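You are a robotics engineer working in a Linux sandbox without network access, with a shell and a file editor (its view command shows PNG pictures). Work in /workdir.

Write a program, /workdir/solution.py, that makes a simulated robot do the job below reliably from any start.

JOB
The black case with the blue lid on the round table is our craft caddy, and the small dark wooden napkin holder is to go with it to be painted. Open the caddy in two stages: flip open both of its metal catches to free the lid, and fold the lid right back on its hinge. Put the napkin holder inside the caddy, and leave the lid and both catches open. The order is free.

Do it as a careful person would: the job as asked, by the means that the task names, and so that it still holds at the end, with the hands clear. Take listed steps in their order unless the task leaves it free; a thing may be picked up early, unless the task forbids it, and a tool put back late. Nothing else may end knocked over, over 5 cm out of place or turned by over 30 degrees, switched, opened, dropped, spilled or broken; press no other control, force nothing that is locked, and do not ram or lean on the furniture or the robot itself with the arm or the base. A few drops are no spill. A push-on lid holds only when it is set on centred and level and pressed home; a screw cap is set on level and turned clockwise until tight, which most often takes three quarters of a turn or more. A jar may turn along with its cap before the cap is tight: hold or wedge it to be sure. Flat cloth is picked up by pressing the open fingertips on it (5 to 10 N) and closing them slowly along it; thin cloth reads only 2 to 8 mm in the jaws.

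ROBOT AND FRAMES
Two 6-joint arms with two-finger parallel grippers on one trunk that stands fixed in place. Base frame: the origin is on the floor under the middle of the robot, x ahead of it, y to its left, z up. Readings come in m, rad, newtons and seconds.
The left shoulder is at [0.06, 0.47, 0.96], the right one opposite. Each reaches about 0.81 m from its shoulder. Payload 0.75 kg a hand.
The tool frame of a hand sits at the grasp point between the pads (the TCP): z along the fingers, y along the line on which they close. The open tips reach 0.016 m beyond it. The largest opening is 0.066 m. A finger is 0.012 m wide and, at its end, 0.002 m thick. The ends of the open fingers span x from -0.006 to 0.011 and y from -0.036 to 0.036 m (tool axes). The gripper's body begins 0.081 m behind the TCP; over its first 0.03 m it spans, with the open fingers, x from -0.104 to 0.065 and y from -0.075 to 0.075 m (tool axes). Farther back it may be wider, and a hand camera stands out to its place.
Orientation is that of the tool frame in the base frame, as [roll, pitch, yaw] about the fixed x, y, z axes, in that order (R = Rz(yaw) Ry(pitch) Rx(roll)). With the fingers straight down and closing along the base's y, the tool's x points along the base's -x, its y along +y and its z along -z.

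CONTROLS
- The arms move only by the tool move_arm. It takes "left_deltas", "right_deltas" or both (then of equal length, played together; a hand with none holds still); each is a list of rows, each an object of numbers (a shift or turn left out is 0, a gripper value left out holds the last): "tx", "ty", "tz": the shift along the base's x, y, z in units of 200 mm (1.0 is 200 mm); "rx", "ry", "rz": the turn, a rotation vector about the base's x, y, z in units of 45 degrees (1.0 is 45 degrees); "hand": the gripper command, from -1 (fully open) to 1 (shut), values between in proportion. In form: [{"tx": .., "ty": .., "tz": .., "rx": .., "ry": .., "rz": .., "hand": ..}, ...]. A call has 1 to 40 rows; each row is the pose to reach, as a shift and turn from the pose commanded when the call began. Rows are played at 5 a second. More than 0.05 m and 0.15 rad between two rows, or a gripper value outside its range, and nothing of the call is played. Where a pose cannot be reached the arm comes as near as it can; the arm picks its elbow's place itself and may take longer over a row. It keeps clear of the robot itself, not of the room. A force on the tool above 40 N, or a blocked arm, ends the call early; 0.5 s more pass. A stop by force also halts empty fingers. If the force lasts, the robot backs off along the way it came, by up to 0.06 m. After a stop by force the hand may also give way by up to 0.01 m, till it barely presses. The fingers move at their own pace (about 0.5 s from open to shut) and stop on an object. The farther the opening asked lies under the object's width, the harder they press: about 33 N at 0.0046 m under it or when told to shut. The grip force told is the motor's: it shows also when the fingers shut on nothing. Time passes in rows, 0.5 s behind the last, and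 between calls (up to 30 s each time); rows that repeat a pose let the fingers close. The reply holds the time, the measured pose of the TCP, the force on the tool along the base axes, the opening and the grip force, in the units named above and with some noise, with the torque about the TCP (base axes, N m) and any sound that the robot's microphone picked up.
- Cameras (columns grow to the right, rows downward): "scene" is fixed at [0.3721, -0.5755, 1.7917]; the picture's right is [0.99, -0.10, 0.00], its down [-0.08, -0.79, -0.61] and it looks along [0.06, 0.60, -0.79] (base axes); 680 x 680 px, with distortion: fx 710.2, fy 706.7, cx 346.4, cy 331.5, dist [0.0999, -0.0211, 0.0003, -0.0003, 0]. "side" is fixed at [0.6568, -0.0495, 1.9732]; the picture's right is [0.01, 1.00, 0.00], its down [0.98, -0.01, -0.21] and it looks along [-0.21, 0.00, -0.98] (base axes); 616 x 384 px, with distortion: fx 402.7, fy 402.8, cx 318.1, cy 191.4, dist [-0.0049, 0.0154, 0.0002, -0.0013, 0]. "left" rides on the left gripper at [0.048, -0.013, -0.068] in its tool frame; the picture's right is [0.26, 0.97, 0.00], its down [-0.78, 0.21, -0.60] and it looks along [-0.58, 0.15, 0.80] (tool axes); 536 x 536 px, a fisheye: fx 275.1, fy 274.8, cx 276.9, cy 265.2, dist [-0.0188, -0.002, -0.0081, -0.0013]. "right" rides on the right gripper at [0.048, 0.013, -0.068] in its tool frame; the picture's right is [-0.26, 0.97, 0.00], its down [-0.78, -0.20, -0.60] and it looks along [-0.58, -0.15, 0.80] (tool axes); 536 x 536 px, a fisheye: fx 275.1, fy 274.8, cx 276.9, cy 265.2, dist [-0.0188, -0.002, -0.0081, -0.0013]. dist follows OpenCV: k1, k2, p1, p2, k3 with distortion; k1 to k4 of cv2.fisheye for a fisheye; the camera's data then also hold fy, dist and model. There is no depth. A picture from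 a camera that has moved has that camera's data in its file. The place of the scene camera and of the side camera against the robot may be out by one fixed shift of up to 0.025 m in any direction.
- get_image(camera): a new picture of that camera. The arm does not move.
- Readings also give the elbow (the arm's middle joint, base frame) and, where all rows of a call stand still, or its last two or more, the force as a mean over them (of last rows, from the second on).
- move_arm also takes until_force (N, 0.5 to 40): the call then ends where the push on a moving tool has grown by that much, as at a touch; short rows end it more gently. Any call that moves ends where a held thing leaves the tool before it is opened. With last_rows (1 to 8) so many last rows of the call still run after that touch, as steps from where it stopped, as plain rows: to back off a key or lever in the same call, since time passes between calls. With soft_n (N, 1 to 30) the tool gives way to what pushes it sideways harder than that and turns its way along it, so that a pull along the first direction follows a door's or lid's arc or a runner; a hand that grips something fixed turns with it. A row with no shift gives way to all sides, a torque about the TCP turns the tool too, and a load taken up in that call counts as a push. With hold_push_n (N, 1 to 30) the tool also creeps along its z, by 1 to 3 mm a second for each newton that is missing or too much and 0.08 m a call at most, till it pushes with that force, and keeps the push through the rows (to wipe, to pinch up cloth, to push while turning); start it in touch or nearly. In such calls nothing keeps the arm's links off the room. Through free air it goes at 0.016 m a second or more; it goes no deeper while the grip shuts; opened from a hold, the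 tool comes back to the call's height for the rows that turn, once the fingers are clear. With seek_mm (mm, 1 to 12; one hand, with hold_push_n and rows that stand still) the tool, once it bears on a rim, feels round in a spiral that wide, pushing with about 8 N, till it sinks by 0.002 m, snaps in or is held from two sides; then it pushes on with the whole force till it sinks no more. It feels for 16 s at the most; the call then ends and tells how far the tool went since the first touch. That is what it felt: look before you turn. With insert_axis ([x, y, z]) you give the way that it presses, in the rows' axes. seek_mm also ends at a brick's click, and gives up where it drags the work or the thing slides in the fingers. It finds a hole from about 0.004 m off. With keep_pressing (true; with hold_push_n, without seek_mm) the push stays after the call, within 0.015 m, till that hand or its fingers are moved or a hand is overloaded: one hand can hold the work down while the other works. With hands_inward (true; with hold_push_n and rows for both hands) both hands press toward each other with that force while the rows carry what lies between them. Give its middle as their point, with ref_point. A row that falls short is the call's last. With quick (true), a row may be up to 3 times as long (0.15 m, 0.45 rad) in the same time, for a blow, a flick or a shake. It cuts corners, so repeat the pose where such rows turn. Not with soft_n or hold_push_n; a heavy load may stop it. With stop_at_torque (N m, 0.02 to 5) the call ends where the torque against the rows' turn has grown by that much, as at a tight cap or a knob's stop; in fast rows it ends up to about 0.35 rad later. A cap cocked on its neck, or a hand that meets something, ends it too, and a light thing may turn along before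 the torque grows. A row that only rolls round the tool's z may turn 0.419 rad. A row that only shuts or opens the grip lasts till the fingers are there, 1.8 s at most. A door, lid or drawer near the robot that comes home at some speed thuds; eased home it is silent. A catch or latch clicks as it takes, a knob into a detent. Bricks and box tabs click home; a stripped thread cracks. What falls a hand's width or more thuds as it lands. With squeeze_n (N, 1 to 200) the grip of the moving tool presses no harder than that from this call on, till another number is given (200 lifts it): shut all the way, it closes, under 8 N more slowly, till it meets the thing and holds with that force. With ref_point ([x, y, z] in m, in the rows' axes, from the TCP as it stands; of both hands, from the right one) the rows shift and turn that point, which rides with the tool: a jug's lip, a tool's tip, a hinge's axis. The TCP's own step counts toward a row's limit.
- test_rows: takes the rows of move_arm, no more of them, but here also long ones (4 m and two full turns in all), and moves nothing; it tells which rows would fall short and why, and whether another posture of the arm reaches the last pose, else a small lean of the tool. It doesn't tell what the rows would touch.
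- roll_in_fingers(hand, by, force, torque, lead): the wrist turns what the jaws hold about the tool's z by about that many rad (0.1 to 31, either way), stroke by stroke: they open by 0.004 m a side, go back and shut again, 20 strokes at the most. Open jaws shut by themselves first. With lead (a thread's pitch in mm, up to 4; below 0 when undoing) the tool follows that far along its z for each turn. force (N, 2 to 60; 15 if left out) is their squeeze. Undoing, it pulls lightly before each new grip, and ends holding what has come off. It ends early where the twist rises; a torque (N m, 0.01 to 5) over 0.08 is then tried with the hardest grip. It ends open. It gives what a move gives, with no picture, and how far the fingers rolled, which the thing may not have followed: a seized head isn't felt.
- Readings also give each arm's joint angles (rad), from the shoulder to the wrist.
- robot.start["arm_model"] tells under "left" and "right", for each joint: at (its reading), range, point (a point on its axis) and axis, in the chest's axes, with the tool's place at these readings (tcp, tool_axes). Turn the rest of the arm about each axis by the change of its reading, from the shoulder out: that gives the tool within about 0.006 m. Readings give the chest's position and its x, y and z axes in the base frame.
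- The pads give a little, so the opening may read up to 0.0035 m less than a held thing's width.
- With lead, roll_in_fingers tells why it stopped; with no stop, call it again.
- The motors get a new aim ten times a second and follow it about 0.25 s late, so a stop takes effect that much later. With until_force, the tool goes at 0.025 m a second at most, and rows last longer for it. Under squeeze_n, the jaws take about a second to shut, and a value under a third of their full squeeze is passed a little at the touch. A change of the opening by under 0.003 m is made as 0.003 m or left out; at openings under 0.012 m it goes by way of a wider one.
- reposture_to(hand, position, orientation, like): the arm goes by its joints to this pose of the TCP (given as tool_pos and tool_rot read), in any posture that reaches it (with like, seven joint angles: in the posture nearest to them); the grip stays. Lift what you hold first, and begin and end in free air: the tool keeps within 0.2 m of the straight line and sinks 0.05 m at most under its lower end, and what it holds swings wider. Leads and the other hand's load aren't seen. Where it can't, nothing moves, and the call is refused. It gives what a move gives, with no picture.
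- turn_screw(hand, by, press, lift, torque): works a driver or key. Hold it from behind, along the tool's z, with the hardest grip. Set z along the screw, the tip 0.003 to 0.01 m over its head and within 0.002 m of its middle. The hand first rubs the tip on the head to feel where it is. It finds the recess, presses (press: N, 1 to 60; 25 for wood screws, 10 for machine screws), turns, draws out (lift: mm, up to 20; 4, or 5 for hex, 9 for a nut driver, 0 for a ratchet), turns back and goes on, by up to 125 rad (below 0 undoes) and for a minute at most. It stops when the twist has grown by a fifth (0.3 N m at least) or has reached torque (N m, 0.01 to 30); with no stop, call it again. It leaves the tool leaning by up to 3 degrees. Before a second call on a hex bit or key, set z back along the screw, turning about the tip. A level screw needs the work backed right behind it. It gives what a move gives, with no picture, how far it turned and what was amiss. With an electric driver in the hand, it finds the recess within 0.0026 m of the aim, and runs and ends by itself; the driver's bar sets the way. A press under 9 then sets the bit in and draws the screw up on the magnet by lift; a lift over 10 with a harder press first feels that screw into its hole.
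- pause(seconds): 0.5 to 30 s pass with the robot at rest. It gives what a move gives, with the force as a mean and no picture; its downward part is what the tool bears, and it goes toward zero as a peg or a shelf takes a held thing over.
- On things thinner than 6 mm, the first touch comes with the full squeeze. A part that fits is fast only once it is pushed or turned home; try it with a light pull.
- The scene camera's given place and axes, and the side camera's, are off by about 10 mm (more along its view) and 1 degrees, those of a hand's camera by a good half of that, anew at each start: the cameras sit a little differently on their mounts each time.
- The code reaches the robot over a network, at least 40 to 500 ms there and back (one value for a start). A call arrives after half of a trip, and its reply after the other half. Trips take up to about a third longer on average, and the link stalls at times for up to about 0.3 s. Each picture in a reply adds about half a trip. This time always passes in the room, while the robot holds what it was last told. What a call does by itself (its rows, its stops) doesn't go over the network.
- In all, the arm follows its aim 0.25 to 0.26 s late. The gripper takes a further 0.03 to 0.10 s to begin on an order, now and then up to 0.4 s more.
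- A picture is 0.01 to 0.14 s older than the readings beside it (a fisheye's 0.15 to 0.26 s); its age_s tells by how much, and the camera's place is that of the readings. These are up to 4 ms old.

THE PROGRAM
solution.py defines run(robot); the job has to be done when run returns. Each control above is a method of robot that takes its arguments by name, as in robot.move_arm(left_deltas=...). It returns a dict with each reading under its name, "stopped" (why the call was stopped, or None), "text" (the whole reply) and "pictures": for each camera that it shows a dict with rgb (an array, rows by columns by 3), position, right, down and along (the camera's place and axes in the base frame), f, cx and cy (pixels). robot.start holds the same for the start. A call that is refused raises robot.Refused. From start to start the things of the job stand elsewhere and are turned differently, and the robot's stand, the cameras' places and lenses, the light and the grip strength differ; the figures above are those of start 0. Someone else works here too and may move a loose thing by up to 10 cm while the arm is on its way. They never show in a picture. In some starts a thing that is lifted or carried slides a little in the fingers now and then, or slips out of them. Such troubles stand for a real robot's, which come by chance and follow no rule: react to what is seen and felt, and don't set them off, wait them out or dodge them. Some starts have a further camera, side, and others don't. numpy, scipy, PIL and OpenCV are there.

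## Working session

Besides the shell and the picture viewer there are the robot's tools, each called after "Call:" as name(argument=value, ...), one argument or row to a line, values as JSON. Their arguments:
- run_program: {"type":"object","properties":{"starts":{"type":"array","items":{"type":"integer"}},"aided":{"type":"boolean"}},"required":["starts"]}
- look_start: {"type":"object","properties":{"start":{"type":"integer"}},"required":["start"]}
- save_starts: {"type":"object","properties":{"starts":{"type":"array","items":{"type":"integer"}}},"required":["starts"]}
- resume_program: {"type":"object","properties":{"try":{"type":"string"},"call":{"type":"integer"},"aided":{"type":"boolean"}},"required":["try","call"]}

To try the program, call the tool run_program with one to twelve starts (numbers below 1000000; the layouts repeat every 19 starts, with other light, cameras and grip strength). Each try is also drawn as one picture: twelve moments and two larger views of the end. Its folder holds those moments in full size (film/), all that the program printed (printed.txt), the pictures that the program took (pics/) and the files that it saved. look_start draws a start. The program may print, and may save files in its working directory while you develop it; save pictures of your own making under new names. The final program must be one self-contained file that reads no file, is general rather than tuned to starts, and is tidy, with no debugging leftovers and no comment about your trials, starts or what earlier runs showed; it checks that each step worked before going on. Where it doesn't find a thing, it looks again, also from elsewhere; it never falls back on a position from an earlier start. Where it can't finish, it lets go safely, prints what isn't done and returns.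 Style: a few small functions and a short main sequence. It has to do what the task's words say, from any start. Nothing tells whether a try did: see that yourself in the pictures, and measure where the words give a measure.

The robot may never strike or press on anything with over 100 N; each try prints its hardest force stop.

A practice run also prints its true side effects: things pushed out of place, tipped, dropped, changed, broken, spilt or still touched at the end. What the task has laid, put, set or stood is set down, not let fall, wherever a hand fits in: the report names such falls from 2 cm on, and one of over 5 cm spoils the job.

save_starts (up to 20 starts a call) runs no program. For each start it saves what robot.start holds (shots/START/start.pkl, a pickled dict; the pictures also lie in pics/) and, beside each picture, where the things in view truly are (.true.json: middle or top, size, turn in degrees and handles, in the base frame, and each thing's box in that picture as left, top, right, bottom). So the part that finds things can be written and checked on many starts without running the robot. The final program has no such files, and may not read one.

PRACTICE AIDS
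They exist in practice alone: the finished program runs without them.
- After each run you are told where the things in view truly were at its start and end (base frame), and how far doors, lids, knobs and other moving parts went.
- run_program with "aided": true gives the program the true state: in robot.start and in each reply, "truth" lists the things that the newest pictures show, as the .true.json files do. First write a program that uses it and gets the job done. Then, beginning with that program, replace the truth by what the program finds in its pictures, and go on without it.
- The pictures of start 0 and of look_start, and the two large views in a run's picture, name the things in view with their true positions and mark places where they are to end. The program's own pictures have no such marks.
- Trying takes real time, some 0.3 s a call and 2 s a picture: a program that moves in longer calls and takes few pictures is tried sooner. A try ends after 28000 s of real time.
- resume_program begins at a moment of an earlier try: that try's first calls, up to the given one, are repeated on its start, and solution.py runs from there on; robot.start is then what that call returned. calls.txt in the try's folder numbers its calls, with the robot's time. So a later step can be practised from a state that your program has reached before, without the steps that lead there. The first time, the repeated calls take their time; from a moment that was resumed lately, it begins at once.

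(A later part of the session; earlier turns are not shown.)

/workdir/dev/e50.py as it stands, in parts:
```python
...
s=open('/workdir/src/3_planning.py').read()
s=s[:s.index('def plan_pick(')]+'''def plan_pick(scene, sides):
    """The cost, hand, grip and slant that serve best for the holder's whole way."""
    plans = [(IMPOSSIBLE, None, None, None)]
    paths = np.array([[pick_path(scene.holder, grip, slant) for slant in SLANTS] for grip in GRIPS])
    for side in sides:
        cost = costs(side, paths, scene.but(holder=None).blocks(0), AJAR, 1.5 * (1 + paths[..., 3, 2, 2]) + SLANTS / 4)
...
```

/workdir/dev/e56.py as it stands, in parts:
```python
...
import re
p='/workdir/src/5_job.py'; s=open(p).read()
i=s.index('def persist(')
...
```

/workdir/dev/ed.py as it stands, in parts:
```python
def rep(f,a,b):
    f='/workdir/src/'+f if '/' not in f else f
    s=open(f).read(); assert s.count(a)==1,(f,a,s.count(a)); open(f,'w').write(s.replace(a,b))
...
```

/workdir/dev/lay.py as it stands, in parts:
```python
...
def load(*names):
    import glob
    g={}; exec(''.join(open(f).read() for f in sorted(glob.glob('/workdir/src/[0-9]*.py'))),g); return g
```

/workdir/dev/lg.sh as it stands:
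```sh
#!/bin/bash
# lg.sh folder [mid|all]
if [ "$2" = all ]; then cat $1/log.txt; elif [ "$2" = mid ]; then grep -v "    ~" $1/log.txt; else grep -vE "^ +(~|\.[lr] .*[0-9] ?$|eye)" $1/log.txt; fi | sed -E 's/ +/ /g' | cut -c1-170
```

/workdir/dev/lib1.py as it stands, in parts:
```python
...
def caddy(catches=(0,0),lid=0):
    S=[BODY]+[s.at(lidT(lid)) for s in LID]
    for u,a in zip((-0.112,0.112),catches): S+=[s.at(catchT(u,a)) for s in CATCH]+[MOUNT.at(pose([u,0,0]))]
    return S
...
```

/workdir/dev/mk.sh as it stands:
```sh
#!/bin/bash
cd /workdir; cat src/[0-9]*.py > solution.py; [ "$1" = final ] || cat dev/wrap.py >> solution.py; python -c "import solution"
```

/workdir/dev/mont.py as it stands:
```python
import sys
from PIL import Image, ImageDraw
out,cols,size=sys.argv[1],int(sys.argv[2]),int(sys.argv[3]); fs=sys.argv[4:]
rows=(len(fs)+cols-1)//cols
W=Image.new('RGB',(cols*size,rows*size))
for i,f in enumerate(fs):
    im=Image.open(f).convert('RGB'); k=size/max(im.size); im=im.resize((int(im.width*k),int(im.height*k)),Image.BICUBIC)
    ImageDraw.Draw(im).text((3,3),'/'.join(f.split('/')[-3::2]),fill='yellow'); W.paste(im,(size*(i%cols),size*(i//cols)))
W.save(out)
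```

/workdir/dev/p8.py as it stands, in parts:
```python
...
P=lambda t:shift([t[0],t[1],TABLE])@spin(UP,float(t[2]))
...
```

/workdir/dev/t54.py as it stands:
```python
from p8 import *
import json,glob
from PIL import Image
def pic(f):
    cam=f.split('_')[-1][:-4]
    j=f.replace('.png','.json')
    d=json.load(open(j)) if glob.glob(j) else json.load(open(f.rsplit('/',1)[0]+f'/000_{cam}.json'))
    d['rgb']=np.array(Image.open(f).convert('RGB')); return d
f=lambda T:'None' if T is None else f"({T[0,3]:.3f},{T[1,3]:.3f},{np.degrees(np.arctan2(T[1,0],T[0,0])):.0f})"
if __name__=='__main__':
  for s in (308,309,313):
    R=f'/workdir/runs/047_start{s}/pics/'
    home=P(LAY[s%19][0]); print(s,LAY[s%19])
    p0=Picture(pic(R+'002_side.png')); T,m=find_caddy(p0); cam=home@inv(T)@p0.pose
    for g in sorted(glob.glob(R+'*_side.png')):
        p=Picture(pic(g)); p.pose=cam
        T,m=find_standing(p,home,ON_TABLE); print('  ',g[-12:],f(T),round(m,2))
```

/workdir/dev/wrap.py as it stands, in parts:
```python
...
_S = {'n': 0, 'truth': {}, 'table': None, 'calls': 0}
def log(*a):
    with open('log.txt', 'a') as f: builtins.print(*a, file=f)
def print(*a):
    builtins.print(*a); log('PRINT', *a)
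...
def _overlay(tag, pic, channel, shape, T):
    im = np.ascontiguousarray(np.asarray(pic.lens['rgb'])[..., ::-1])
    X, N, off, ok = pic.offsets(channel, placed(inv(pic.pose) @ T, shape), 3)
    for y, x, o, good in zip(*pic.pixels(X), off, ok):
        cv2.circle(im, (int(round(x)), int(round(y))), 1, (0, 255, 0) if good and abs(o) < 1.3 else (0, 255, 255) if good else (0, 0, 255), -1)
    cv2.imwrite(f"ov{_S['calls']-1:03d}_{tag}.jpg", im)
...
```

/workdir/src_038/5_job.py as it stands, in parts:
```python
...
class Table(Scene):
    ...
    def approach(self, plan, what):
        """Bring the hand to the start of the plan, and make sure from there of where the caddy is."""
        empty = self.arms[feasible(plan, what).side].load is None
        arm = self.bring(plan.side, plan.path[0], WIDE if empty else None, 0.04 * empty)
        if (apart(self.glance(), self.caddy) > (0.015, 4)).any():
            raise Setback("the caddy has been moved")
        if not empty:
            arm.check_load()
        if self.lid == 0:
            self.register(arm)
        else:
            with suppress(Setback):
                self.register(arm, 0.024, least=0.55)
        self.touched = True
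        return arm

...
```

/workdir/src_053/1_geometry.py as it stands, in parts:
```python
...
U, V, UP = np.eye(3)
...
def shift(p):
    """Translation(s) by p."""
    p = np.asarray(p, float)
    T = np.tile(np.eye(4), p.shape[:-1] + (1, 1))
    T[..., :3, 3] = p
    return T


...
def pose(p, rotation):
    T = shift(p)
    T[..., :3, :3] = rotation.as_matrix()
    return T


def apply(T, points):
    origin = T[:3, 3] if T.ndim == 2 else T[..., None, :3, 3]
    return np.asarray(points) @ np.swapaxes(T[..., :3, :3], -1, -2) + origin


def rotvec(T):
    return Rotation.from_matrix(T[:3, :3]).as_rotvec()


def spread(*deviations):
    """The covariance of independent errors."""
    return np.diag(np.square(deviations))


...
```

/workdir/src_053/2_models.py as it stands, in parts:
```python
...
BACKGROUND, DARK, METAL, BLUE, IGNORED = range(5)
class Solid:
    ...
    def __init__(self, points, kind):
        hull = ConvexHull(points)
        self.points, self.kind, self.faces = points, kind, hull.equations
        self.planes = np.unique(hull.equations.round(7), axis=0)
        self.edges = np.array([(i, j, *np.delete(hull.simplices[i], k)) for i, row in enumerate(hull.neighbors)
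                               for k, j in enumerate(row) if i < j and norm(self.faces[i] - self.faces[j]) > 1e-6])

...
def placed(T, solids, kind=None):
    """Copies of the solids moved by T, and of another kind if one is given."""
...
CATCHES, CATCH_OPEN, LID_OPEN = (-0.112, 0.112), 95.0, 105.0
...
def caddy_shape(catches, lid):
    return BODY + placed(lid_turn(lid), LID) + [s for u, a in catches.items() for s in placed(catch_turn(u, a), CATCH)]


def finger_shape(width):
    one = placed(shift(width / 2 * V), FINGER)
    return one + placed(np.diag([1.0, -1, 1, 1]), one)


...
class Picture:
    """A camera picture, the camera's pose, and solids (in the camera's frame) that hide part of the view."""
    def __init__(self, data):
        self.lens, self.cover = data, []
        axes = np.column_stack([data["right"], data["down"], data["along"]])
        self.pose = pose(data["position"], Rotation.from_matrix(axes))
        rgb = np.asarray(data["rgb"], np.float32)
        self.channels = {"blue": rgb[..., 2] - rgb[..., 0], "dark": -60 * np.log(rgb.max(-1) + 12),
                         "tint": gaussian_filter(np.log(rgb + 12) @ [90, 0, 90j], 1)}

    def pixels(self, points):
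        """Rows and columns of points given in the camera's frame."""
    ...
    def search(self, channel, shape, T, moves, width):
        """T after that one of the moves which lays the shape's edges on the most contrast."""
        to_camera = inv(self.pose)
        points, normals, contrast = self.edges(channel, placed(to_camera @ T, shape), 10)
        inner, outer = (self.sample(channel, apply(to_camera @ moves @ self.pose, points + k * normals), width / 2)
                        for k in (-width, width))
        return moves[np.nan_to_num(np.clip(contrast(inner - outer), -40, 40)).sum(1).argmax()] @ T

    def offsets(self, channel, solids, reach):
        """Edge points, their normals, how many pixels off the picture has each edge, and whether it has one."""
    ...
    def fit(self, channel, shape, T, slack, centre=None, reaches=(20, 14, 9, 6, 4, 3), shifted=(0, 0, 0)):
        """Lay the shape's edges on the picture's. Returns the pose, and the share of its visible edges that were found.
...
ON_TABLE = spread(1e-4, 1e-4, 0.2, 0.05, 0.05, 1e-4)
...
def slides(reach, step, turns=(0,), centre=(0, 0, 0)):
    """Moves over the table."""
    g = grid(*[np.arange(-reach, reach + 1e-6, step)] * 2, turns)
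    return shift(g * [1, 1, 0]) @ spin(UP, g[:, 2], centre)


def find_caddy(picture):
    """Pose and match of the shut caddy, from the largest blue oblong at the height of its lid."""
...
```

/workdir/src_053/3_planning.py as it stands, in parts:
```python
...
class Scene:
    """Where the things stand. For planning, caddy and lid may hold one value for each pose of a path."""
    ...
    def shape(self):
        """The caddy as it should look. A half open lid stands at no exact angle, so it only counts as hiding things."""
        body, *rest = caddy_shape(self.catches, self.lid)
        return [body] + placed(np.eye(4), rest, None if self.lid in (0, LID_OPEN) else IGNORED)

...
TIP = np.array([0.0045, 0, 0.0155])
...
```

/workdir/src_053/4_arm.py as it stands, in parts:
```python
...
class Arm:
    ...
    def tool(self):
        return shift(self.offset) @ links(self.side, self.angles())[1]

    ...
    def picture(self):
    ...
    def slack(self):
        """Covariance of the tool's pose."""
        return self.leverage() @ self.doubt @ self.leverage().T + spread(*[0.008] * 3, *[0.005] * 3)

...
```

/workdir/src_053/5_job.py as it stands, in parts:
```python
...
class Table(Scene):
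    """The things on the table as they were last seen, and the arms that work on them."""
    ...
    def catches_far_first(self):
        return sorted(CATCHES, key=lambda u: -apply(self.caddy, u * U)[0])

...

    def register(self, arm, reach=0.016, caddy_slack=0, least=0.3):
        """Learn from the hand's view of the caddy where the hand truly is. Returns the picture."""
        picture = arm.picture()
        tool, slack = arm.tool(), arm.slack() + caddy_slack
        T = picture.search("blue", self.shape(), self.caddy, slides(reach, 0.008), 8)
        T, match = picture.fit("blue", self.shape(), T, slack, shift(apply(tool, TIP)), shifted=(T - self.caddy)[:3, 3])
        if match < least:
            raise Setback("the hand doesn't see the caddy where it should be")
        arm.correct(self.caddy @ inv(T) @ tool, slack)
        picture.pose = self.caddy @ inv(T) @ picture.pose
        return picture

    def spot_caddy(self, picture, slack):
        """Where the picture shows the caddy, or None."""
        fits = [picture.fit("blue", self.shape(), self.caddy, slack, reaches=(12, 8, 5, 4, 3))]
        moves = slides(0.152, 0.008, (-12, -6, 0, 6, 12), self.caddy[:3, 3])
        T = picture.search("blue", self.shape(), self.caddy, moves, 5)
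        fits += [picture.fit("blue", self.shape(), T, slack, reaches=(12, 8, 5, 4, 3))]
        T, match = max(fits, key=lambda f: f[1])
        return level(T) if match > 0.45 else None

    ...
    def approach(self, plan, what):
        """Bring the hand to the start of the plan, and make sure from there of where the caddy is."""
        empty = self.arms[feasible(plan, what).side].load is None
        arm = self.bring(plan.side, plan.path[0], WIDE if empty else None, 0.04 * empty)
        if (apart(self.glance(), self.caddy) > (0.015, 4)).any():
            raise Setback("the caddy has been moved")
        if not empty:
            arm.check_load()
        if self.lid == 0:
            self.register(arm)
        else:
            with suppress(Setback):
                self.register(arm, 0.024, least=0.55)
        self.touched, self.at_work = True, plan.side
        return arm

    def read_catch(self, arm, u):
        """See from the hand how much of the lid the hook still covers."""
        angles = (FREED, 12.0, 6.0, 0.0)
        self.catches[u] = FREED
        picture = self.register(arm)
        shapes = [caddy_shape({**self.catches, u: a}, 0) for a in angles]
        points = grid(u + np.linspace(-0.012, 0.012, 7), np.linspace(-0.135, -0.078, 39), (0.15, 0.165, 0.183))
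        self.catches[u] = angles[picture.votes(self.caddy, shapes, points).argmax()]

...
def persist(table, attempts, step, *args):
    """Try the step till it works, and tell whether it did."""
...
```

View /workdir/view/a.png

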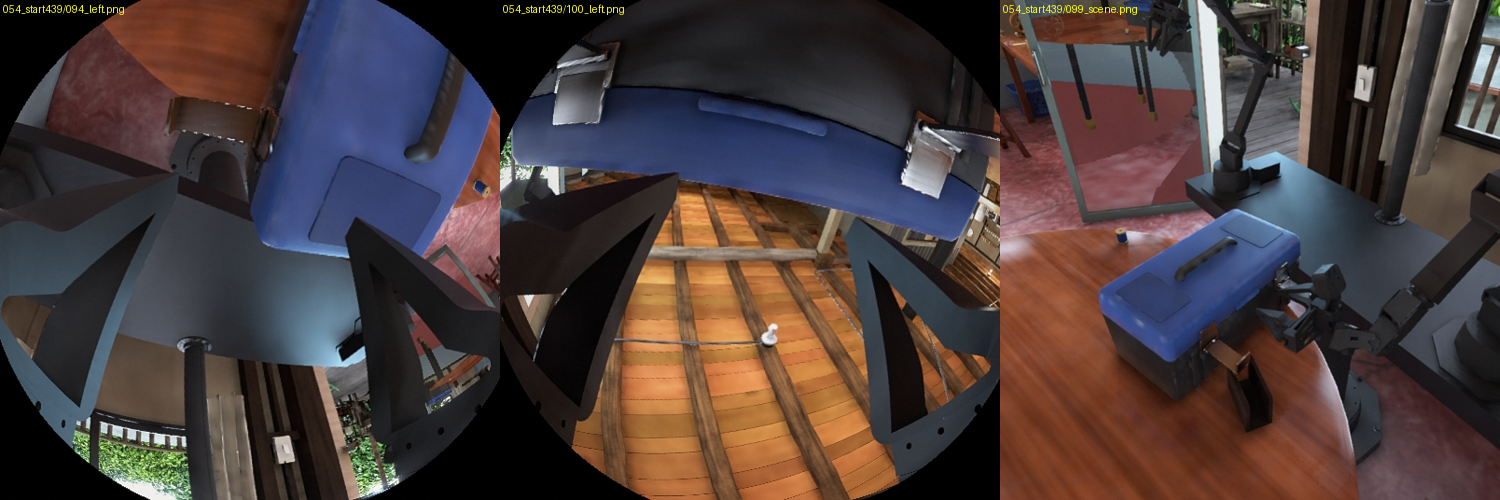

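View /workdir/view/b.png

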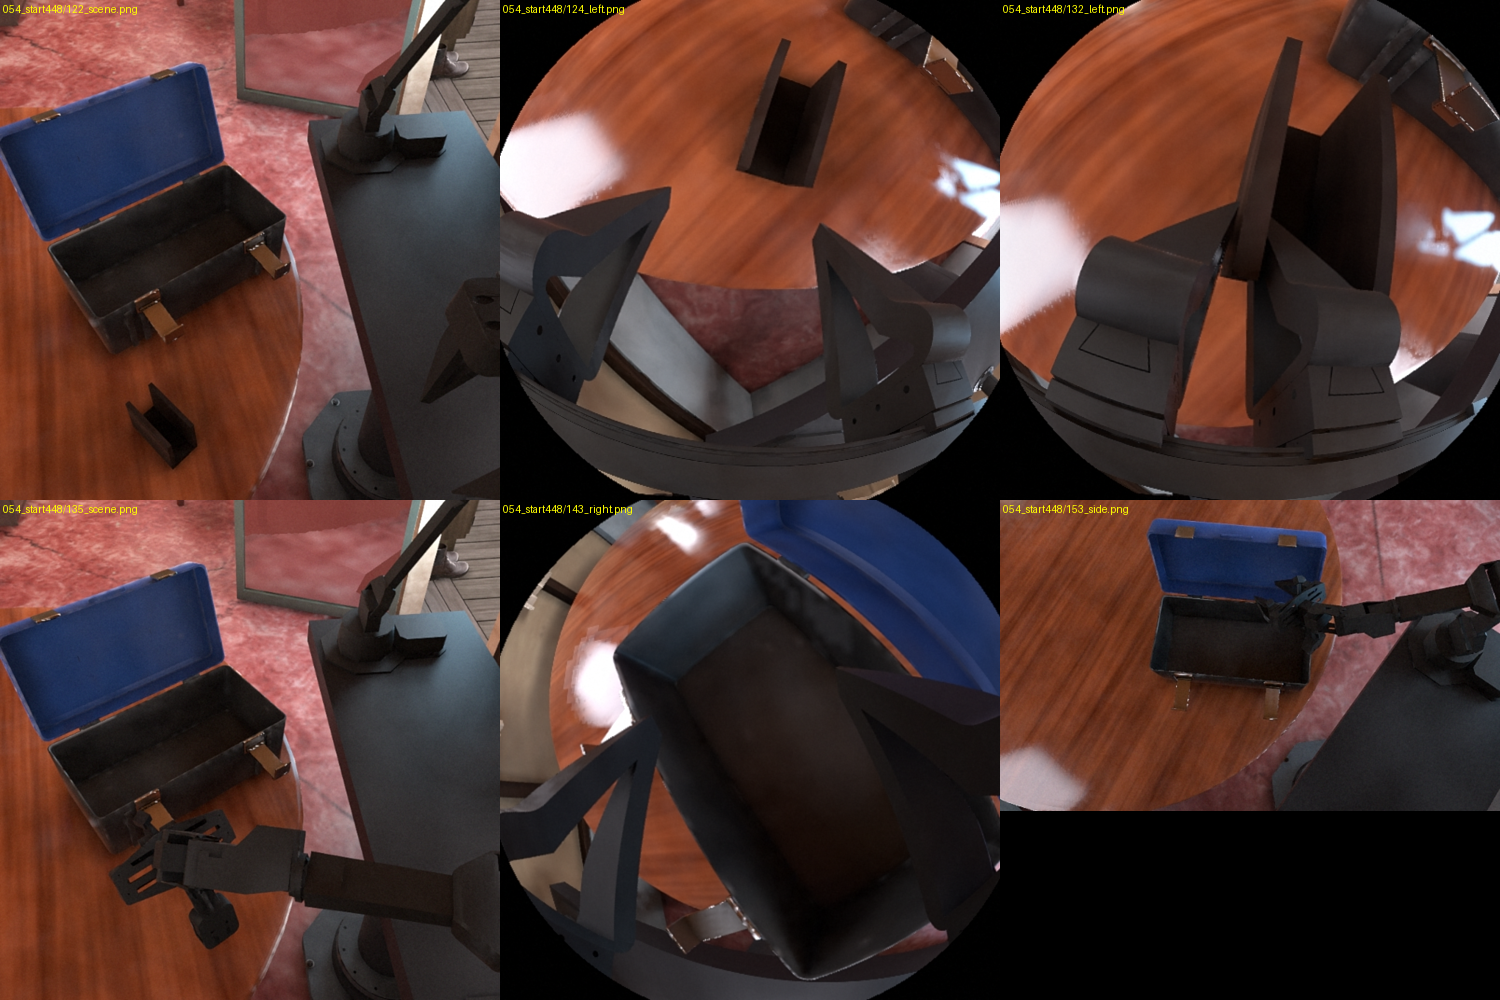

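```bash
cd /workdir; cat dev/lay.py | head -40 | cut -c1-200; cat > dev/t62.py <<'EOF'
from t54 import *
R='/workdir/runs/054_start439/pics/'
home=P((0.496,-0.01,-159))
p0=Picture(pic(R+'001_scene.png')); T,m=find_caddy(p0); cam=home@inv(T)@p0.pose
p=Picture(pic(R+'096_scene.png')); p.pose=cam
t=Table.__new__(Table); Scene.__init__(t); t.caddy=home; t.catches=dict.fromkeys(CATCHES,95.)
t.caddy=t.spot_caddy(p,ON_TABLE); print(f(t.caddy))
def ov(pic,shape,T,name):
    im = np.ascontiguousarray(np.asarray(pic.lens['rgb'])[..., ::-1])
    X, N, off, ok = pic.offsets('blue', placed(inv(pic.pose) @ T, shape), 3)
    for y, x, o, good in zip(*pic.pixels(X), off, ok):
        cv2.circle(im, (int(round(x)), int(round(y))), 1, (0, 255, 0) if good and abs(o) < 1.3 else (0, 255, 255) if good else (0, 0, 255), -1)
    cv2.imwrite('/workdir/view/'+name,im)
p=Picture(pic(R+'100_left.png'))
ov(p,t.shape(),t.caddy,'o0.png')
for k,reach in enumerate((0.016,0.04)):
    T=p.search('blue',t.shape(),t.caddy,slides(reach,0.008),8); print(1000*(inv(t.caddy)@T)[:3,3])
    T,m=p.fit('blue',t.shape(),T,spread(*[0.03]*3,*[0.01]*3),shift(p.pose[:3,3]),shifted=(T-t.caddy)[:3,3]); print(m,1000*(inv(t.caddy)@T)[:3,3],np.degrees(rotvec(inv(t.caddy)@T)))
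    ov(p,t.shape(),T,f'o{k+1}.png')
EOF
cd dev; ./py t62.py; cd ..; python dev/mont.py view/a.png 3 536 view/o0.png view/o1.png view/o2.png
```

```text
import numpy as np
LAY={0:((.515,-.152,-15),(.511,.102,-57)),1:((.527,-.061,-9),(.563,.248,-100)),2:((.496,-.01,-159),(.516,.269,-104)),3:((.637,-.144,-12),(.549,.182,-88)),4:((.528,-.177,-30),(.506,.264,-47)),5:((.519,
def load(*names):
    import glob
    g={}; exec(''.join(open(f).read() for f in sorted(glob.glob('/workdir/src/[0-9]*.py'))),g); return g
(0.458,0.045,-165)
[  3.67507302 -17.50696542   0.        ]
0.8 [-7.9103885  -0.21239644 10.59355722] [ 1.27366545  0.05172654 -0.5071196 ]
[  3.67507302 -17.50696542   0.        ]
0.8 [-7.9103885  -0.21239644 10.59355722] [ 1.27366545  0.05172654 -0.5071196 ]
```

View /workdir/view/a.png

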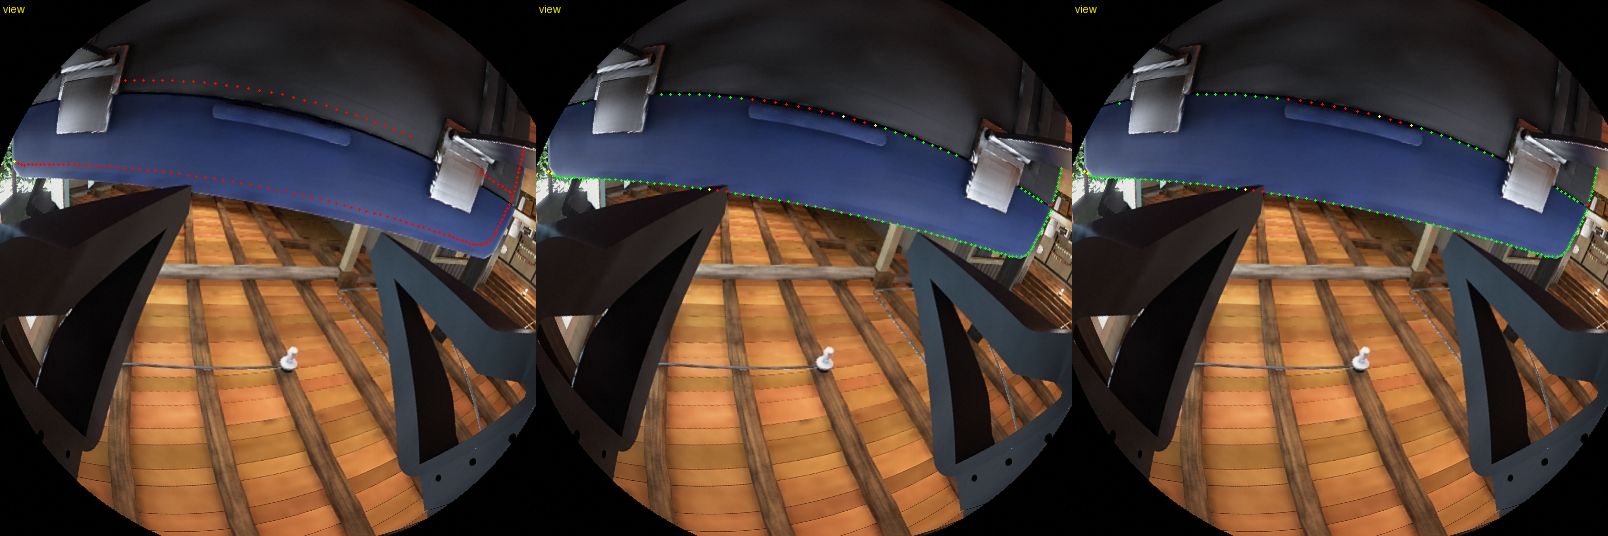

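```bash
cd /workdir; cat >> dev/t62.py <<'EOF'
true=t.caddy@inv(T)@p.pose
for dz in (-0.024,-0.016,-0.012,-0.008,0.008,0.012,0.016,0.024):
    p.pose=shift(dz*UP)@true; o=[]
    for rise in (0,-0.014,0.014):
        T=p.search('blue',t.shape(),t.caddy,shift(rise*UP)@slides(0.016,0.008),8)
        T,m=p.fit('blue',t.shape(),T,spread(*[0.012]*3,*[0.006]*3),shift(p.pose[:3,3]),shifted=(T-t.caddy)[:3,3]); o.append(round(m,2))
    print(dz,o)
EOF
cd dev; ./py t62.py | tail -8; cd ..; sed -n '112,128p' runs/054_start448/calls.txt | tr '\n' ';'; python - <<'EOF'
import json
for n in ('132_left','124_left'):
    d=json.load(open(f'/workdir/runs/054_start448/pics/{n}.json')); print(n,d['position'],d['along'])
EOF
python dev/mont.py view/b.png 3 600 runs/054_start448/pics/{135_scene,150_scene,146_right}.png
```

```text
-0.024 [np.float64(0.1), np.float64(0.79), np.float64(0.1)]
-0.016 [np.float64(0.81), np.float64(0.81), np.float64(0.09)]
-0.012 [np.float64(0.81), np.float64(0.81), np.float64(0.18)]
-0.008 [np.float64(0.81), np.float64(0.81), np.float64(0.81)]
0.008 [np.float64(0.8), np.float64(0.79), np.float64(0.79)]
0.012 [np.float64(0.81), np.float64(0.81), np.float64(0.81)]
0.016 [np.float64(0.81), np.float64(0.07), np.float64(0.81)]
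0.024 [np.float64(0.07), np.float64(0.05), np.float64(0.81)]
112 236.7 s move_arm;113 237.0 s get_image;114 245.1 s move_arm;115 245.3 s get_image;116 248.5 s move_arm;117 249.5 s reposture_to;118 253.7 s move_arm;119 262.8 s move_arm;120 265.4 s move_arm;121 266.4 s reposture_to;122 266.7 s get_image;123 278.7 s move_arm;124 279.0 s get_image;125 296.7 s move_arm;126 299.3 s move_arm;127 299.6 s get_image;128 308.3 s move_arm;132_left [0.5348, 0.2899, 0.983] [-0.0135, -0.1917, -0.9813]
124_left [0.5231, 0.3006, 1.0496] [-0.2626, 0.0756, -0.9619]
```

View /workdir/view/b.png

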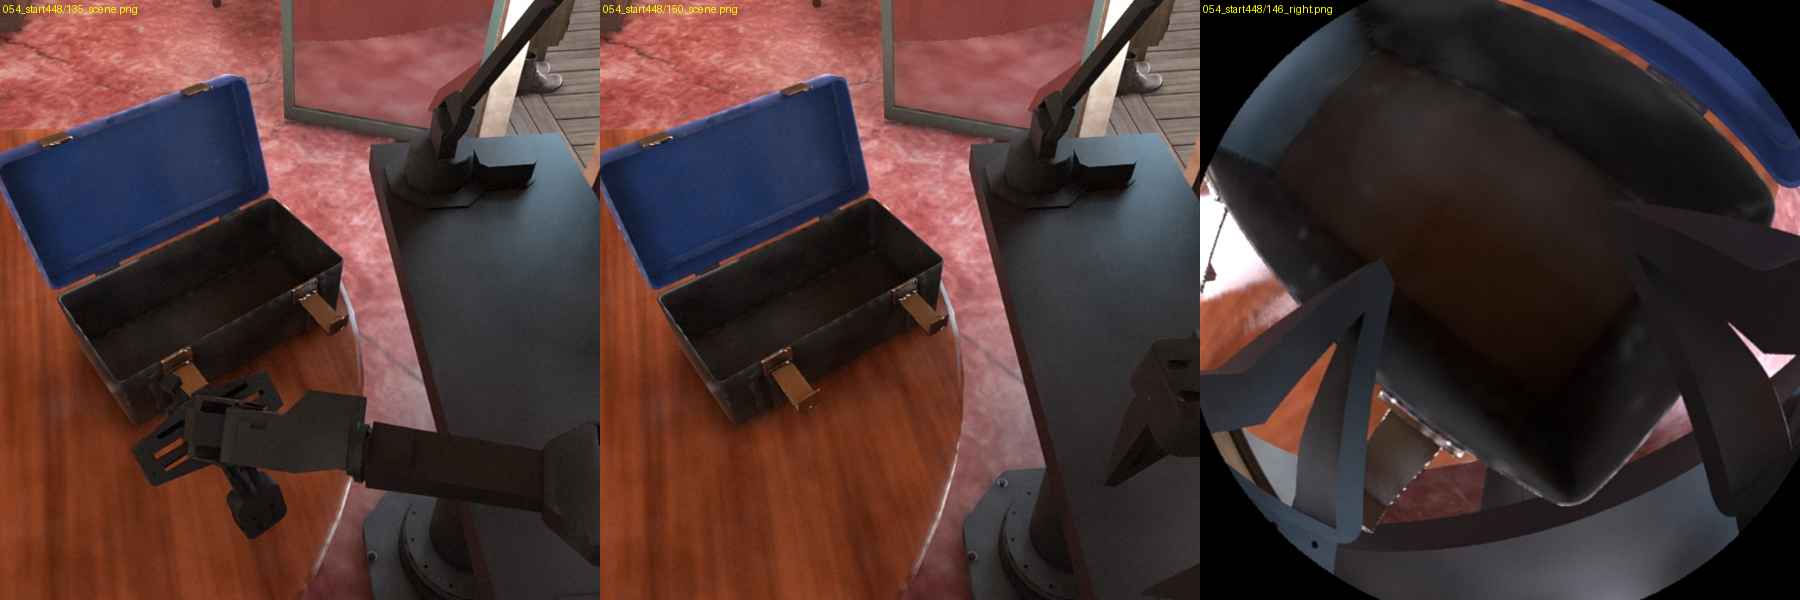

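```bash
cd /workdir; cat > solution.py <<'EOF'
def run(robot):
    print(robot.start['text'][:900])
    for c in ('side','left'):
        r = robot.get_image(camera=c)
        print(c, [(x['name'], x.get('centre'), x.get('tilt')) for x in r.get('truth') or [] if 'napkin' in x['name']])
EOF
```

```text
(no output)
```

Call:
resume_program(
  try="054_start448",
  call=114,
  aided=true,
)

```text
start 448: the program ran to its end; ended at 246 s after 2 calls; force stops 0; side effects: napkin holder on the floor; picture: runs/055_start448/film.png
truly, at the start (base frame, m): left catch of the tool box middle [0.526, 0.053, 0.987], turned to -0.0 degrees (shut 0.0, open 95.0); right catch of the tool box middle [0.364, -0.102, 0.987], turned to -0.0 degrees (shut 0.0, open 95.0); tool box lid middle [0.521, -0.104, 0.997], turned to -0.0 degrees (shut 0.0, open 105.0); napkin holder middle [0.541, 0.234, 0.867], turned -49.0 degrees; tool box middle [0.522, -0.105, 0.891], turned -136.0 degrees; blue reel of thread middle [0.5, -0.469, 0.85], turned 90.0 degrees
truly, at the end (base frame, m): left catch of the tool box middle [0.531, 0.095, 0.93], turned to 95.0 degrees (shut 0.0, open 95.0); right catch of the tool box middle [0.341, -0.024, 0.93], turned to 95.0 degrees (shut 0.0, open 95.0); tool box lid middle [0.615, -0.252, 1.047], turned to 105.0 degrees (shut 0.0, open 105.0); tool box middle [0.523, -0.104, 0.891], turned -148.0 degrees
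truly, parts that move: left catch of the tool box turns from 0 (shut) to 95 (open) degrees: -0 at the start, -0 to 95 on the way, 95 at the end; right catch of the tool box turns from 0 (shut) to 95 (open) degrees: -0 at the start, -0 to 95 on the way, 95 at the end; tool box lid turns from 0 (shut) to 105 (open) degrees: -0 at the start, -0 to 105 on the way, 105 at the end
time: 245.1
left_tool_pos: [0.5266, 0.2139, 1.0582]
left_tool_rot: [-3.122, -0.761, -1.065]
left_ft_force: [2.6, -0.9, 2.1]
left_ft_torque: [0.14, 0.22, -0.14]
left_width: 0.0
left_grip_force: 25.0
left_joint angles: [0.333, 0.215, 0.0, 1.482, 0.602, 0.911, 2.171]
left_elbow: [0.1749, 0.4298, 1.2401]
right_tool_pos: [0.2746, -0.4728, 1.3031]
right_tool_rot: [-3.081, 0.588, -3.049]
right_ft_force: [0.6, -3.4, 2.0]
right_ft_torque: [0.08, 0.06, 0.06]
right_width: 0.0658
right_grip_force: 0.1
right_joint angles: [-0.009, -0.532, 0.0, 1.279, -0.003, 1.803, -0.086]
right_elbow: [-0.0412, -0.4691, 1.249]
left joints allow a turn about the tool's z of: [5.236, -0.873]
chest position: [-0.0001, -0.0002, 0.9602]
chest axes: [[1.0, 0.0, 0.0], [0.0, 1.0, 0.0], [0.0, 0.0, 1.0]]
heard: thud, thud
stopped in row 16 (left hand): the held thing left the tool; the commanded pose is now the measured one
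side [('napkin holder', [0.482, 0.537, 0.077], 69)]
left [('napkin holder', [0.469, 0.377, 0.069], 85)]
```

```bash
cd /workdir; dev/mk.sh; cat >> solution.py <<'EOF'
_reg0 = Table.register
def _reg1(t, arm, *a, **k):
    try: return _reg0(t, arm, *a, **k)
    except Setback:
        pic = _S['fit'][0]; log('  REGFAIL', _S['fit'][3][1], arm.zeros, 1000 * arm.offset)
        _overlay('fail', pic, 'blue', t.shape(), t.caddy)
        pickle.dump((pic.lens, pic.pose, [(s.points, s.kind) for s in pic.cover], t.caddy, arm.tool(), arm.slack()), open(f"regfail{_S['calls']-1:03d}.pkl", 'wb'))
        raise
Table.register = _reg1
def _run(robot):
    table = Table(robot)
    persist(table, 3, look_over)
    all(persist(table, 7, open_catch, u) for u in table.catches_far_first())
    persist(table, 1, open_lid)
    raise RuntimeError("diagnostic run ends here")
EOF
```

```text
(no output)
```

Call:
run_program(
  starts=[439],
  aided=true,
)

```text
start 439: the program crashed; ended at 237 s after 116 calls; force stops 0; side effects: none; picture: runs/056_start439/film.png
truly, at the start (base frame, m): left catch of the tool box middle [0.562, 0.134, 0.987], turned to -0.0 degrees (shut 0.0, open 95.0); right catch of the tool box middle [0.352, 0.055, 0.987], turned to -0.0 degrees (shut 0.0, open 95.0); tool box lid middle [0.496, -0.009, 0.997], turned to -0.0 degrees (shut 0.0, open 105.0); napkin holder middle [0.516, 0.269, 0.867], turned -104.0 degrees; tool box middle [0.496, -0.01, 0.891], turned -159.0 degrees; blue reel of thread middle [0.5, -0.378, 0.85], turned 90.0 degrees
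truly, at the end (base frame, m): left catch of the tool box middle [0.512, 0.182, 0.93], turned to 95.0 degrees (shut 0.0, open 95.0); right catch of the tool box middle [0.303, 0.101, 0.93], turned to 95.0 degrees (shut 0.0, open 95.0); tool box lid middle [0.53, -0.175, 1.047], turned to 105.0 degrees (shut 0.0, open 105.0); napkin holder middle [0.516, 0.269, 0.867], turned -104.0 degrees; tool box middle [0.467, -0.012, 0.891], turned -159.0 degrees
truly, parts that move: left catch of the tool box turns from 0 (shut) to 95 (open) degrees: -0 at the start, -0 to 95 on the way, 95 at the end; right catch of the tool box turns from 0 (shut) to 95 (open) degrees: -0 at the start, -0 to 95 on the way, 95 at the end; tool box lid turns from 0 (shut) to 105 (open) degrees: -0 at the start, -0 to 105 on the way, 105 at the end
Traceback (most recent call last):
  File "solution.py", line 1844, in run
    try: _run(_Robot(robot))
         ~~~~^^^^^^^^^^^^^^^
  File "solution.py", line 1878, in _run
    raise RuntimeError("diagnostic run ends here")
RuntimeError: diagnostic run ends here
```

```bash
cd /workdir; dev/mk.sh final; dev/lg.sh runs/056_start439 | grep -E "register|plan|==|PRINT|REGF" | cut -c1-125; cat > dev/an5.py <<'EOF'
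import glob,re,numpy as np
rows=[]
for g in sorted(glob.glob('/workdir/runs/04[4-9]_*/log.txt')+glob.glob('/workdir/runs/05*/log.txt')):
    last=''; shut=True
    for l in open(g):
        if l.startswith('  plan'): last=l.strip()
        if l.startswith('== swing'): shut=False
        m=re.match(r'  register (\w) #(\d+) m([\d.]+) new\[(.*?)\]\[(.*?)\]',l)
        if m and last and shut:
            rows.append((float(m[3]),g[14:26],m[1],m[2],np.fromstring(m[4],sep=' '),np.fromstring(m[5],sep=' '),last[5:60])); last=''
rows.sort(key=lambda r:r[0]); print(len(rows))
for r in rows[:10]: print(*r)
rows.sort(key=lambda r:-abs(r[4][2]))
print()
for r in rows[:8]: print(*r)
EOF
python dev/an5.py
```

```text
 register r #9 m0.93 new[ 0 -6 -6][-1. 0.7 0.2] z[-0. 0.2 0.2 -0.3 0.8 0. ]
== slide_caddy #11
 plan the caddy right cost 0.7 z [-0.64 -0.11 -0.76] d0.535
 register r #14 m0.80 new[0 2 2][ 0.7 -0.9 0.1] z[ 0.4 0.2 0.2 -1. 0.2 0.8]
== release_catch #29 -0.112
 plan a catch left cost 3.5 z [-0.55 0.03 -0.83] d0.575
 register l #34 m0.93 new[ -7 -10 2][-0.8 -3.1 -0.4] z[-1.3 -0.2 0.1 1.8 -1.7 -1.6]
 register l #42 m0.91 new[-1 0 0][ 0.1 -0.3 0. ] z[-1.6 -0.3 0.4 1.9 -1.7 -2. ]
== fold_catch #42 -0.112
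 plan a catch left cost 0.7 z [-0.5 0.24 -0.83] d0.533
 register l #45 m0.74 new[0 0 1][-0.3 -0.6 0.2] z[-1.6 -0.5 0.7 2. -2. -2.2]
 register l #51 m0.74 new[0 0 0][-0.2 -0.4 0.2] z[-1.7 -0.6 1. 2.1 -2.1 -2.3]
== release_catch #52 0.112
 plan a catch right cost 1.8 z [-0.49 -0.25 -0.83] d0.558
 register r #56 m0.90 new[-2 -1 -1][ 0.3 -0.2 0.1] z[ 0.4 0.1 0.4 -1. 0.1 0.9]
 register r #66 m0.86 new[0 0 1][ 0.3 -0.1 0.2] z[ 0.4 0. 0.5 -1. -0. 0.8]
== fold_catch #66 0.112
 plan a catch left cost 0.3 z [ 0. 0.28 -0.96] d0.512
 register l #70 m0.74 new[ 1 -6 3][-0.8 -0.4 0.1] z[-1.6 -0.7 1. 2. -2.3 -2.3]
 register l #76 m0.67 new[0 0 0][-0.6 -0.2 0.2] z[-1.6 -0.7 1. 1.9 -2.4 -2.3]
== open_lid #76
== slide_caddy #78
 plan the caddy right cost 0.7 z [-0.64 -0.11 -0.76] d0.529
 register r #82 m0.80 new[2 1 0][ 0.1 -0.3 -0.1] z[ 0.4 0. 0.5 -1. -0.1 0.8]
 plan the lid right cost 0.8 z [-0.64 0. -0.77] d0.522
 register r #98 m0.84 new[ 0 -1 0][ 0.2 -0.2 -0. ] z[ 0.4 -0. 0.6 -1.1 -0.1 0.9]
== swing_by_handle #98
380
0.34 052_start328 l 88 [ 2. -3.  5.] [-0.2 -0.5  0.1] the lid left cost 2.2 z [ 0.17  0.98 -0.14] d0.565
0.46 050_start328 l 91 [ 4. -2.  5.] [-0.3 -0.8  0.2] the lid left cost 2.2 z [ 0.17  0.98 -0.14] d0.565
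0.58 049_start329 r 14 [-5.  4.  0.] [-0.2  0.5  0.7] the caddy right cost 2.1 z [ 0.    1.   -0.07] d0.384
0.59 049_start348 r 14 [-6.  6. -2.] [-0.6  1.1  1.2] the caddy right cost 2.1 z [ 0.    1.   -0.07] d0.384
0.59 050_start328 l 44 [1. 1. 2.] [ 0.  -0.1  0.2] a catch left cost 0.7 z [-0.5   0.24 -0.83] d0.527
0.59 050_start359 l 77 [1. 2. 1.] [-0.2 -0.8  0.3] the lid left cost 2.9 z [-0.17  0.95 -0.28] d0.542
0.59 051_start416 l 42 [1. 0. 2.] [-0.  -0.1  0.2] a catch left cost 0.7 z [-0.5   0.24 -0.83] d0.540
0.61 050_start329 r 14 [-4.  5.  0.] [-0.2  0.4  0.7] the caddy right cost 2.1 z [ 0.    1.   -0.07] d0.384
0.62 048_start306 l 63 [1. 0. 1.] [-0.2  0.  -0. ] a catch left cost 0.3 z [ 0.    0.14 -0.99] d0.542
0.62 049_start340 l 47 [0. 1. 0.] [0.5 0.2 0.2] a catch left cost 0.5 z [-0.41  0.25 -0.88] d0.535

0.78 050_start317 r 47 [  1.  -3. -11.] [-2.5 -0.3  3.1] a catch right cost 2.8 z [-0.55  0.03 -0.83] d0.566
0.83 049_start321 l 36 [-7. -8. -9.] [-0.3  2.8 -2.3] a catch left cost 2.1 z [-0.55 -0.07 -0.83] d0.562
0.83 050_start359 l 31 [-6. -1. -9.] [ 0.8  3.4 -0.9] a catch left cost 1.9 z [-0.55 -0.07 -0.83] d0.559
0.88 051_start336 r 33 [-10.  -5.  -9.] [-2.7 -0.1  1.8] a catch right cost 2.1 z [-0.55  0.03 -0.83] d0.547
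0.88 052_start336 r 32 [-8. -8. -9.] [-2.6 -0.1  1.8] a catch right cost 2.2 z [-0.55  0.03 -0.83] d0.553
0.72 051_start337 r 18 [-2.  6. -8.] [-1.5  0.5  0.6] the caddy right cost 2.4 z [ 0.17  0.98 -0.07] d0.510
0.76 049_start318 r 16 [-5.  3. -8.] [-2.2  0.6 -0.5] the caddy right cost 2.2 z [ 0.    1.   -0.07] d0.531
0.79 044_start3/l l 38 [-6. 14. -8.] [ 2.4 -1.4 -1.2] the caddy left cost 6.4 z [ 0.51 -0.82 -0.26] d0.590
```

```bash
cd /workdir; python dev/mont.py view/a.png 3 536 runs/052_start328/ov088_reg.jpg runs/050_start328/ov091_reg.jpg runs/050_start359/ov077_reg.jpg
```

```text
(no output)
```

View /workdir/view/a.png

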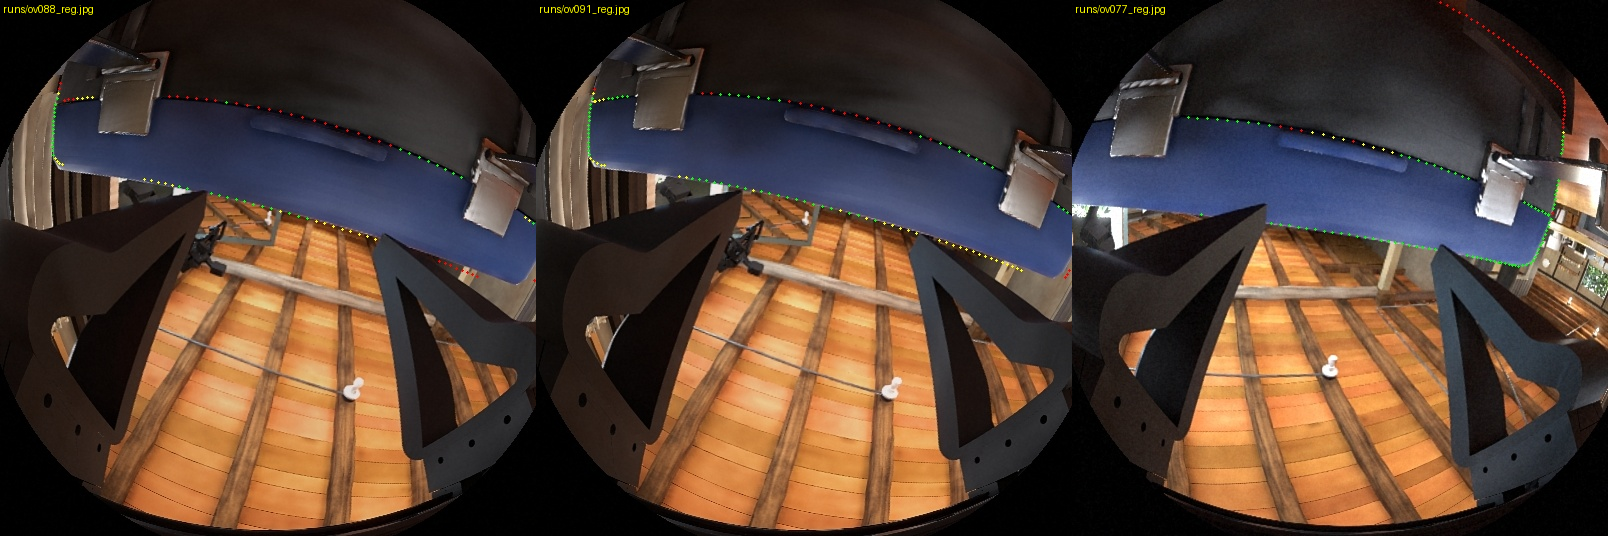

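```bash
cd /workdir; cat > dev/e70.py <<'EOF'
from ed import *
F='/workdir/src/5_job.py'
rep(F,'''    def register(self, arm, reach=0.016, caddy_slack=0, least=0.3):''','''    def register(self, arm, reach=0.016, extra_slack=0, least=0.3):''')
rep(F,'arm.slack() + caddy_slack','arm.slack() + extra_slack')
rep(F,'''    def spot_caddy(self, picture, slack):''','''    def take_bearings(self, arm):
        """Register at the shut caddy; look again and allow for larger errors if it fits badly. Returns the picture."""
        with suppress(Setback):
            return self.register(arm, least=0.55)
        return self.register(arm, 0.024, spread(*[0.03] * 3, *[0.01] * 3))

    def spot_caddy(self, picture, slack):''')
rep(F,'''        if self.lid == 0:
            self.register(arm)
        else:''','''        self.at_work = plan.side
        if self.lid == 0:
            self.take_bearings(arm)
        else:''')
rep(F,'''        self.touched, self.at_work = True, plan.side
''','''        self.touched = True
''')
rep(F,'''        picture = self.register(arm)
        shapes''','''        picture = self.take_bearings(arm)
        shapes''')
EOF
cd dev; cat ed.py; ./py e70.py; cat > t63.py <<'EOF'
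from t54 import *
import pickle
rng=np.random.default_rng(0)
def last_left(R,n):
    return [g for g in sorted(glob.glob(R+'/pics/*_left.png')) if json.load(open(g[:-3]+'json'))['along'][2]>0.2][0]
for R,c in (('054_start439',(0.458,0.045,-165)),('052_start328',None),('050_start328',None),('050_start359',None)):
    R='/workdir/runs/'+R; g=last_left(R,0); p=Picture(pic(g))
    if c is None:
        st=[pickle.load(open(s,'rb')) for s in sorted(glob.glob(R+'/state*.pkl'))]; st=[s for s in st if s[0]['lid']==0][-1]; caddy=st[0]['caddy']; eye=st[1]['left']['eye']
    else:
        caddy=P(c); eye=pickle.load(open('/workdir/runs/056_start439/state098.pkl','rb'))[1]['left']['eye']
    p.cover=placed(eye,finger_shape(0.066),IGNORED)
    shape=caddy_shape(dict.fromkeys(CATCHES,95.),0)
    def reg(reach,slack):
        T=p.search('blue',shape,caddy,slides(reach,0.008),8)
        T,m=p.fit('blue',shape,T,slack,shift(apply(p.pose@eye,TIP)),shifted=(T-caddy)[:3,3]); return caddy@inv(T)@p.pose,m
    tight=spread(*[0.009]*3,*[0.0055]*3); loose=tight+spread(*[0.03]*3,*[0.01]*3)
    for _ in range(3): p.pose,m=reg(0.024,loose)
    true=p.pose; print(g[14:],'best',round(m,2))
    for k in range(8):
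        tip=apply(true@eye,TIP); e=rng.normal(0,1,6)*np.repeat([0.022,0.005],3)
        p.pose=shift(tip)@pose(e[3:],Rotation.from_rotvec(e[:3]))@shift(-tip)@true
        print('  ',*[f"{m:.2f} {(1000*caddy[:3,:3].T@(apply(T@eye,TIP)-tip)).round().astype(int)}" for T,m in (reg(0.016,tight),reg(0.024,loose))])
EOF
./py t63.py
```

```text
def rep(f,a,b):
    f='/workdir/src/'+f if '/' not in f else f
    s=open(f).read(); assert s.count(a)==1,(f,a,s.count(a)); open(f,'w').write(s.replace(a,b))
def cut(f,a,b,new):
    f='/workdir/src/'+f if '/' not in f else f
    s=open(f).read(); assert s.count(a)==1,(f,a,s.count(a)); i=s.index(a); j=s.index(b,i+1) if b else len(s); open(f,'w').write(s[:i]+new+s[j:])
054_start439/pics/100_left.png best 0.8
   0.80 [2 0 0] 0.81 [1 0 0]
   0.72 [ 3 -1  2] 0.79 [ 1 -1  1]
   0.62 [ 4  1 -3] 0.78 [-3  1 -2]
   0.79 [0 0 1] 0.80 [0 0 0]
   0.80 [ 0 -1  1] 0.80 [1 0 0]
   0.79 [-3  1 -1] 0.80 [-1  0  0]
   0.59 [-6  7  2] 0.80 [0 0 0]
   0.75 [ 3 -1  2] 0.80 [ 2 -1  2]
052_start328/pics/106_left.png best 0.68
   0.27 [2 1 3] 0.66 [2 0 2]
   0.67 [ 3  1 -1] 0.69 [ 0  0 -1]
   0.25 [ 7 -4 -2] 0.69 [2 0 0]
   0.34 [8 4 3] 0.65 [3 0 1]
   0.58 [10  1  1] 0.67 [3 0 1]
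   0.23 [ 0  0 -2] 0.70 [1 0 0]
   0.47 [-7  2 -1] 0.69 [ 0  0 -1]
   0.27 [2 4 1] 0.69 [1 0 0]
050_start328/pics/109_left.png best 0.71
   0.51 [7 4 1] 0.72 [0 0 0]
   0.40 [7 1 0] 0.73 [3 0 0]
   0.66 [ 0  1 -3] 0.68 [-1  0 -2]
   0.60 [ 4 -1  1] 0.73 [2 0 1]
   0.73 [2 0 1] 0.74 [2 0 1]
   0.64 [ 3  4 -1] 0.68 [ 0  0 -1]
   0.23 [-6 -5  0] 0.72 [0 0 0]
   0.60 [ 3 -1 -3] 0.68 [-1  0 -2]
050_start359/pics/094_left.png best 0.59
   0.35 [1 2 1] 0.59 [-1  0  0]
   0.61 [-3 -1  0] 0.59 [0 0 0]
   0.40 [12 -7 -2] 0.55 [ 0 -6 -2]
   0.47 [ 4  5 -1] 0.60 [1 0 0]
   0.34 [-1 -3  2] 0.60 [1 0 0]
   0.47 [-9  1  1] 0.59 [-1  0  0]
   0.59 [2 1 0] 0.60 [1 0 0]
   0.32 [0 2 1] 0.60 [1 0 0]
```

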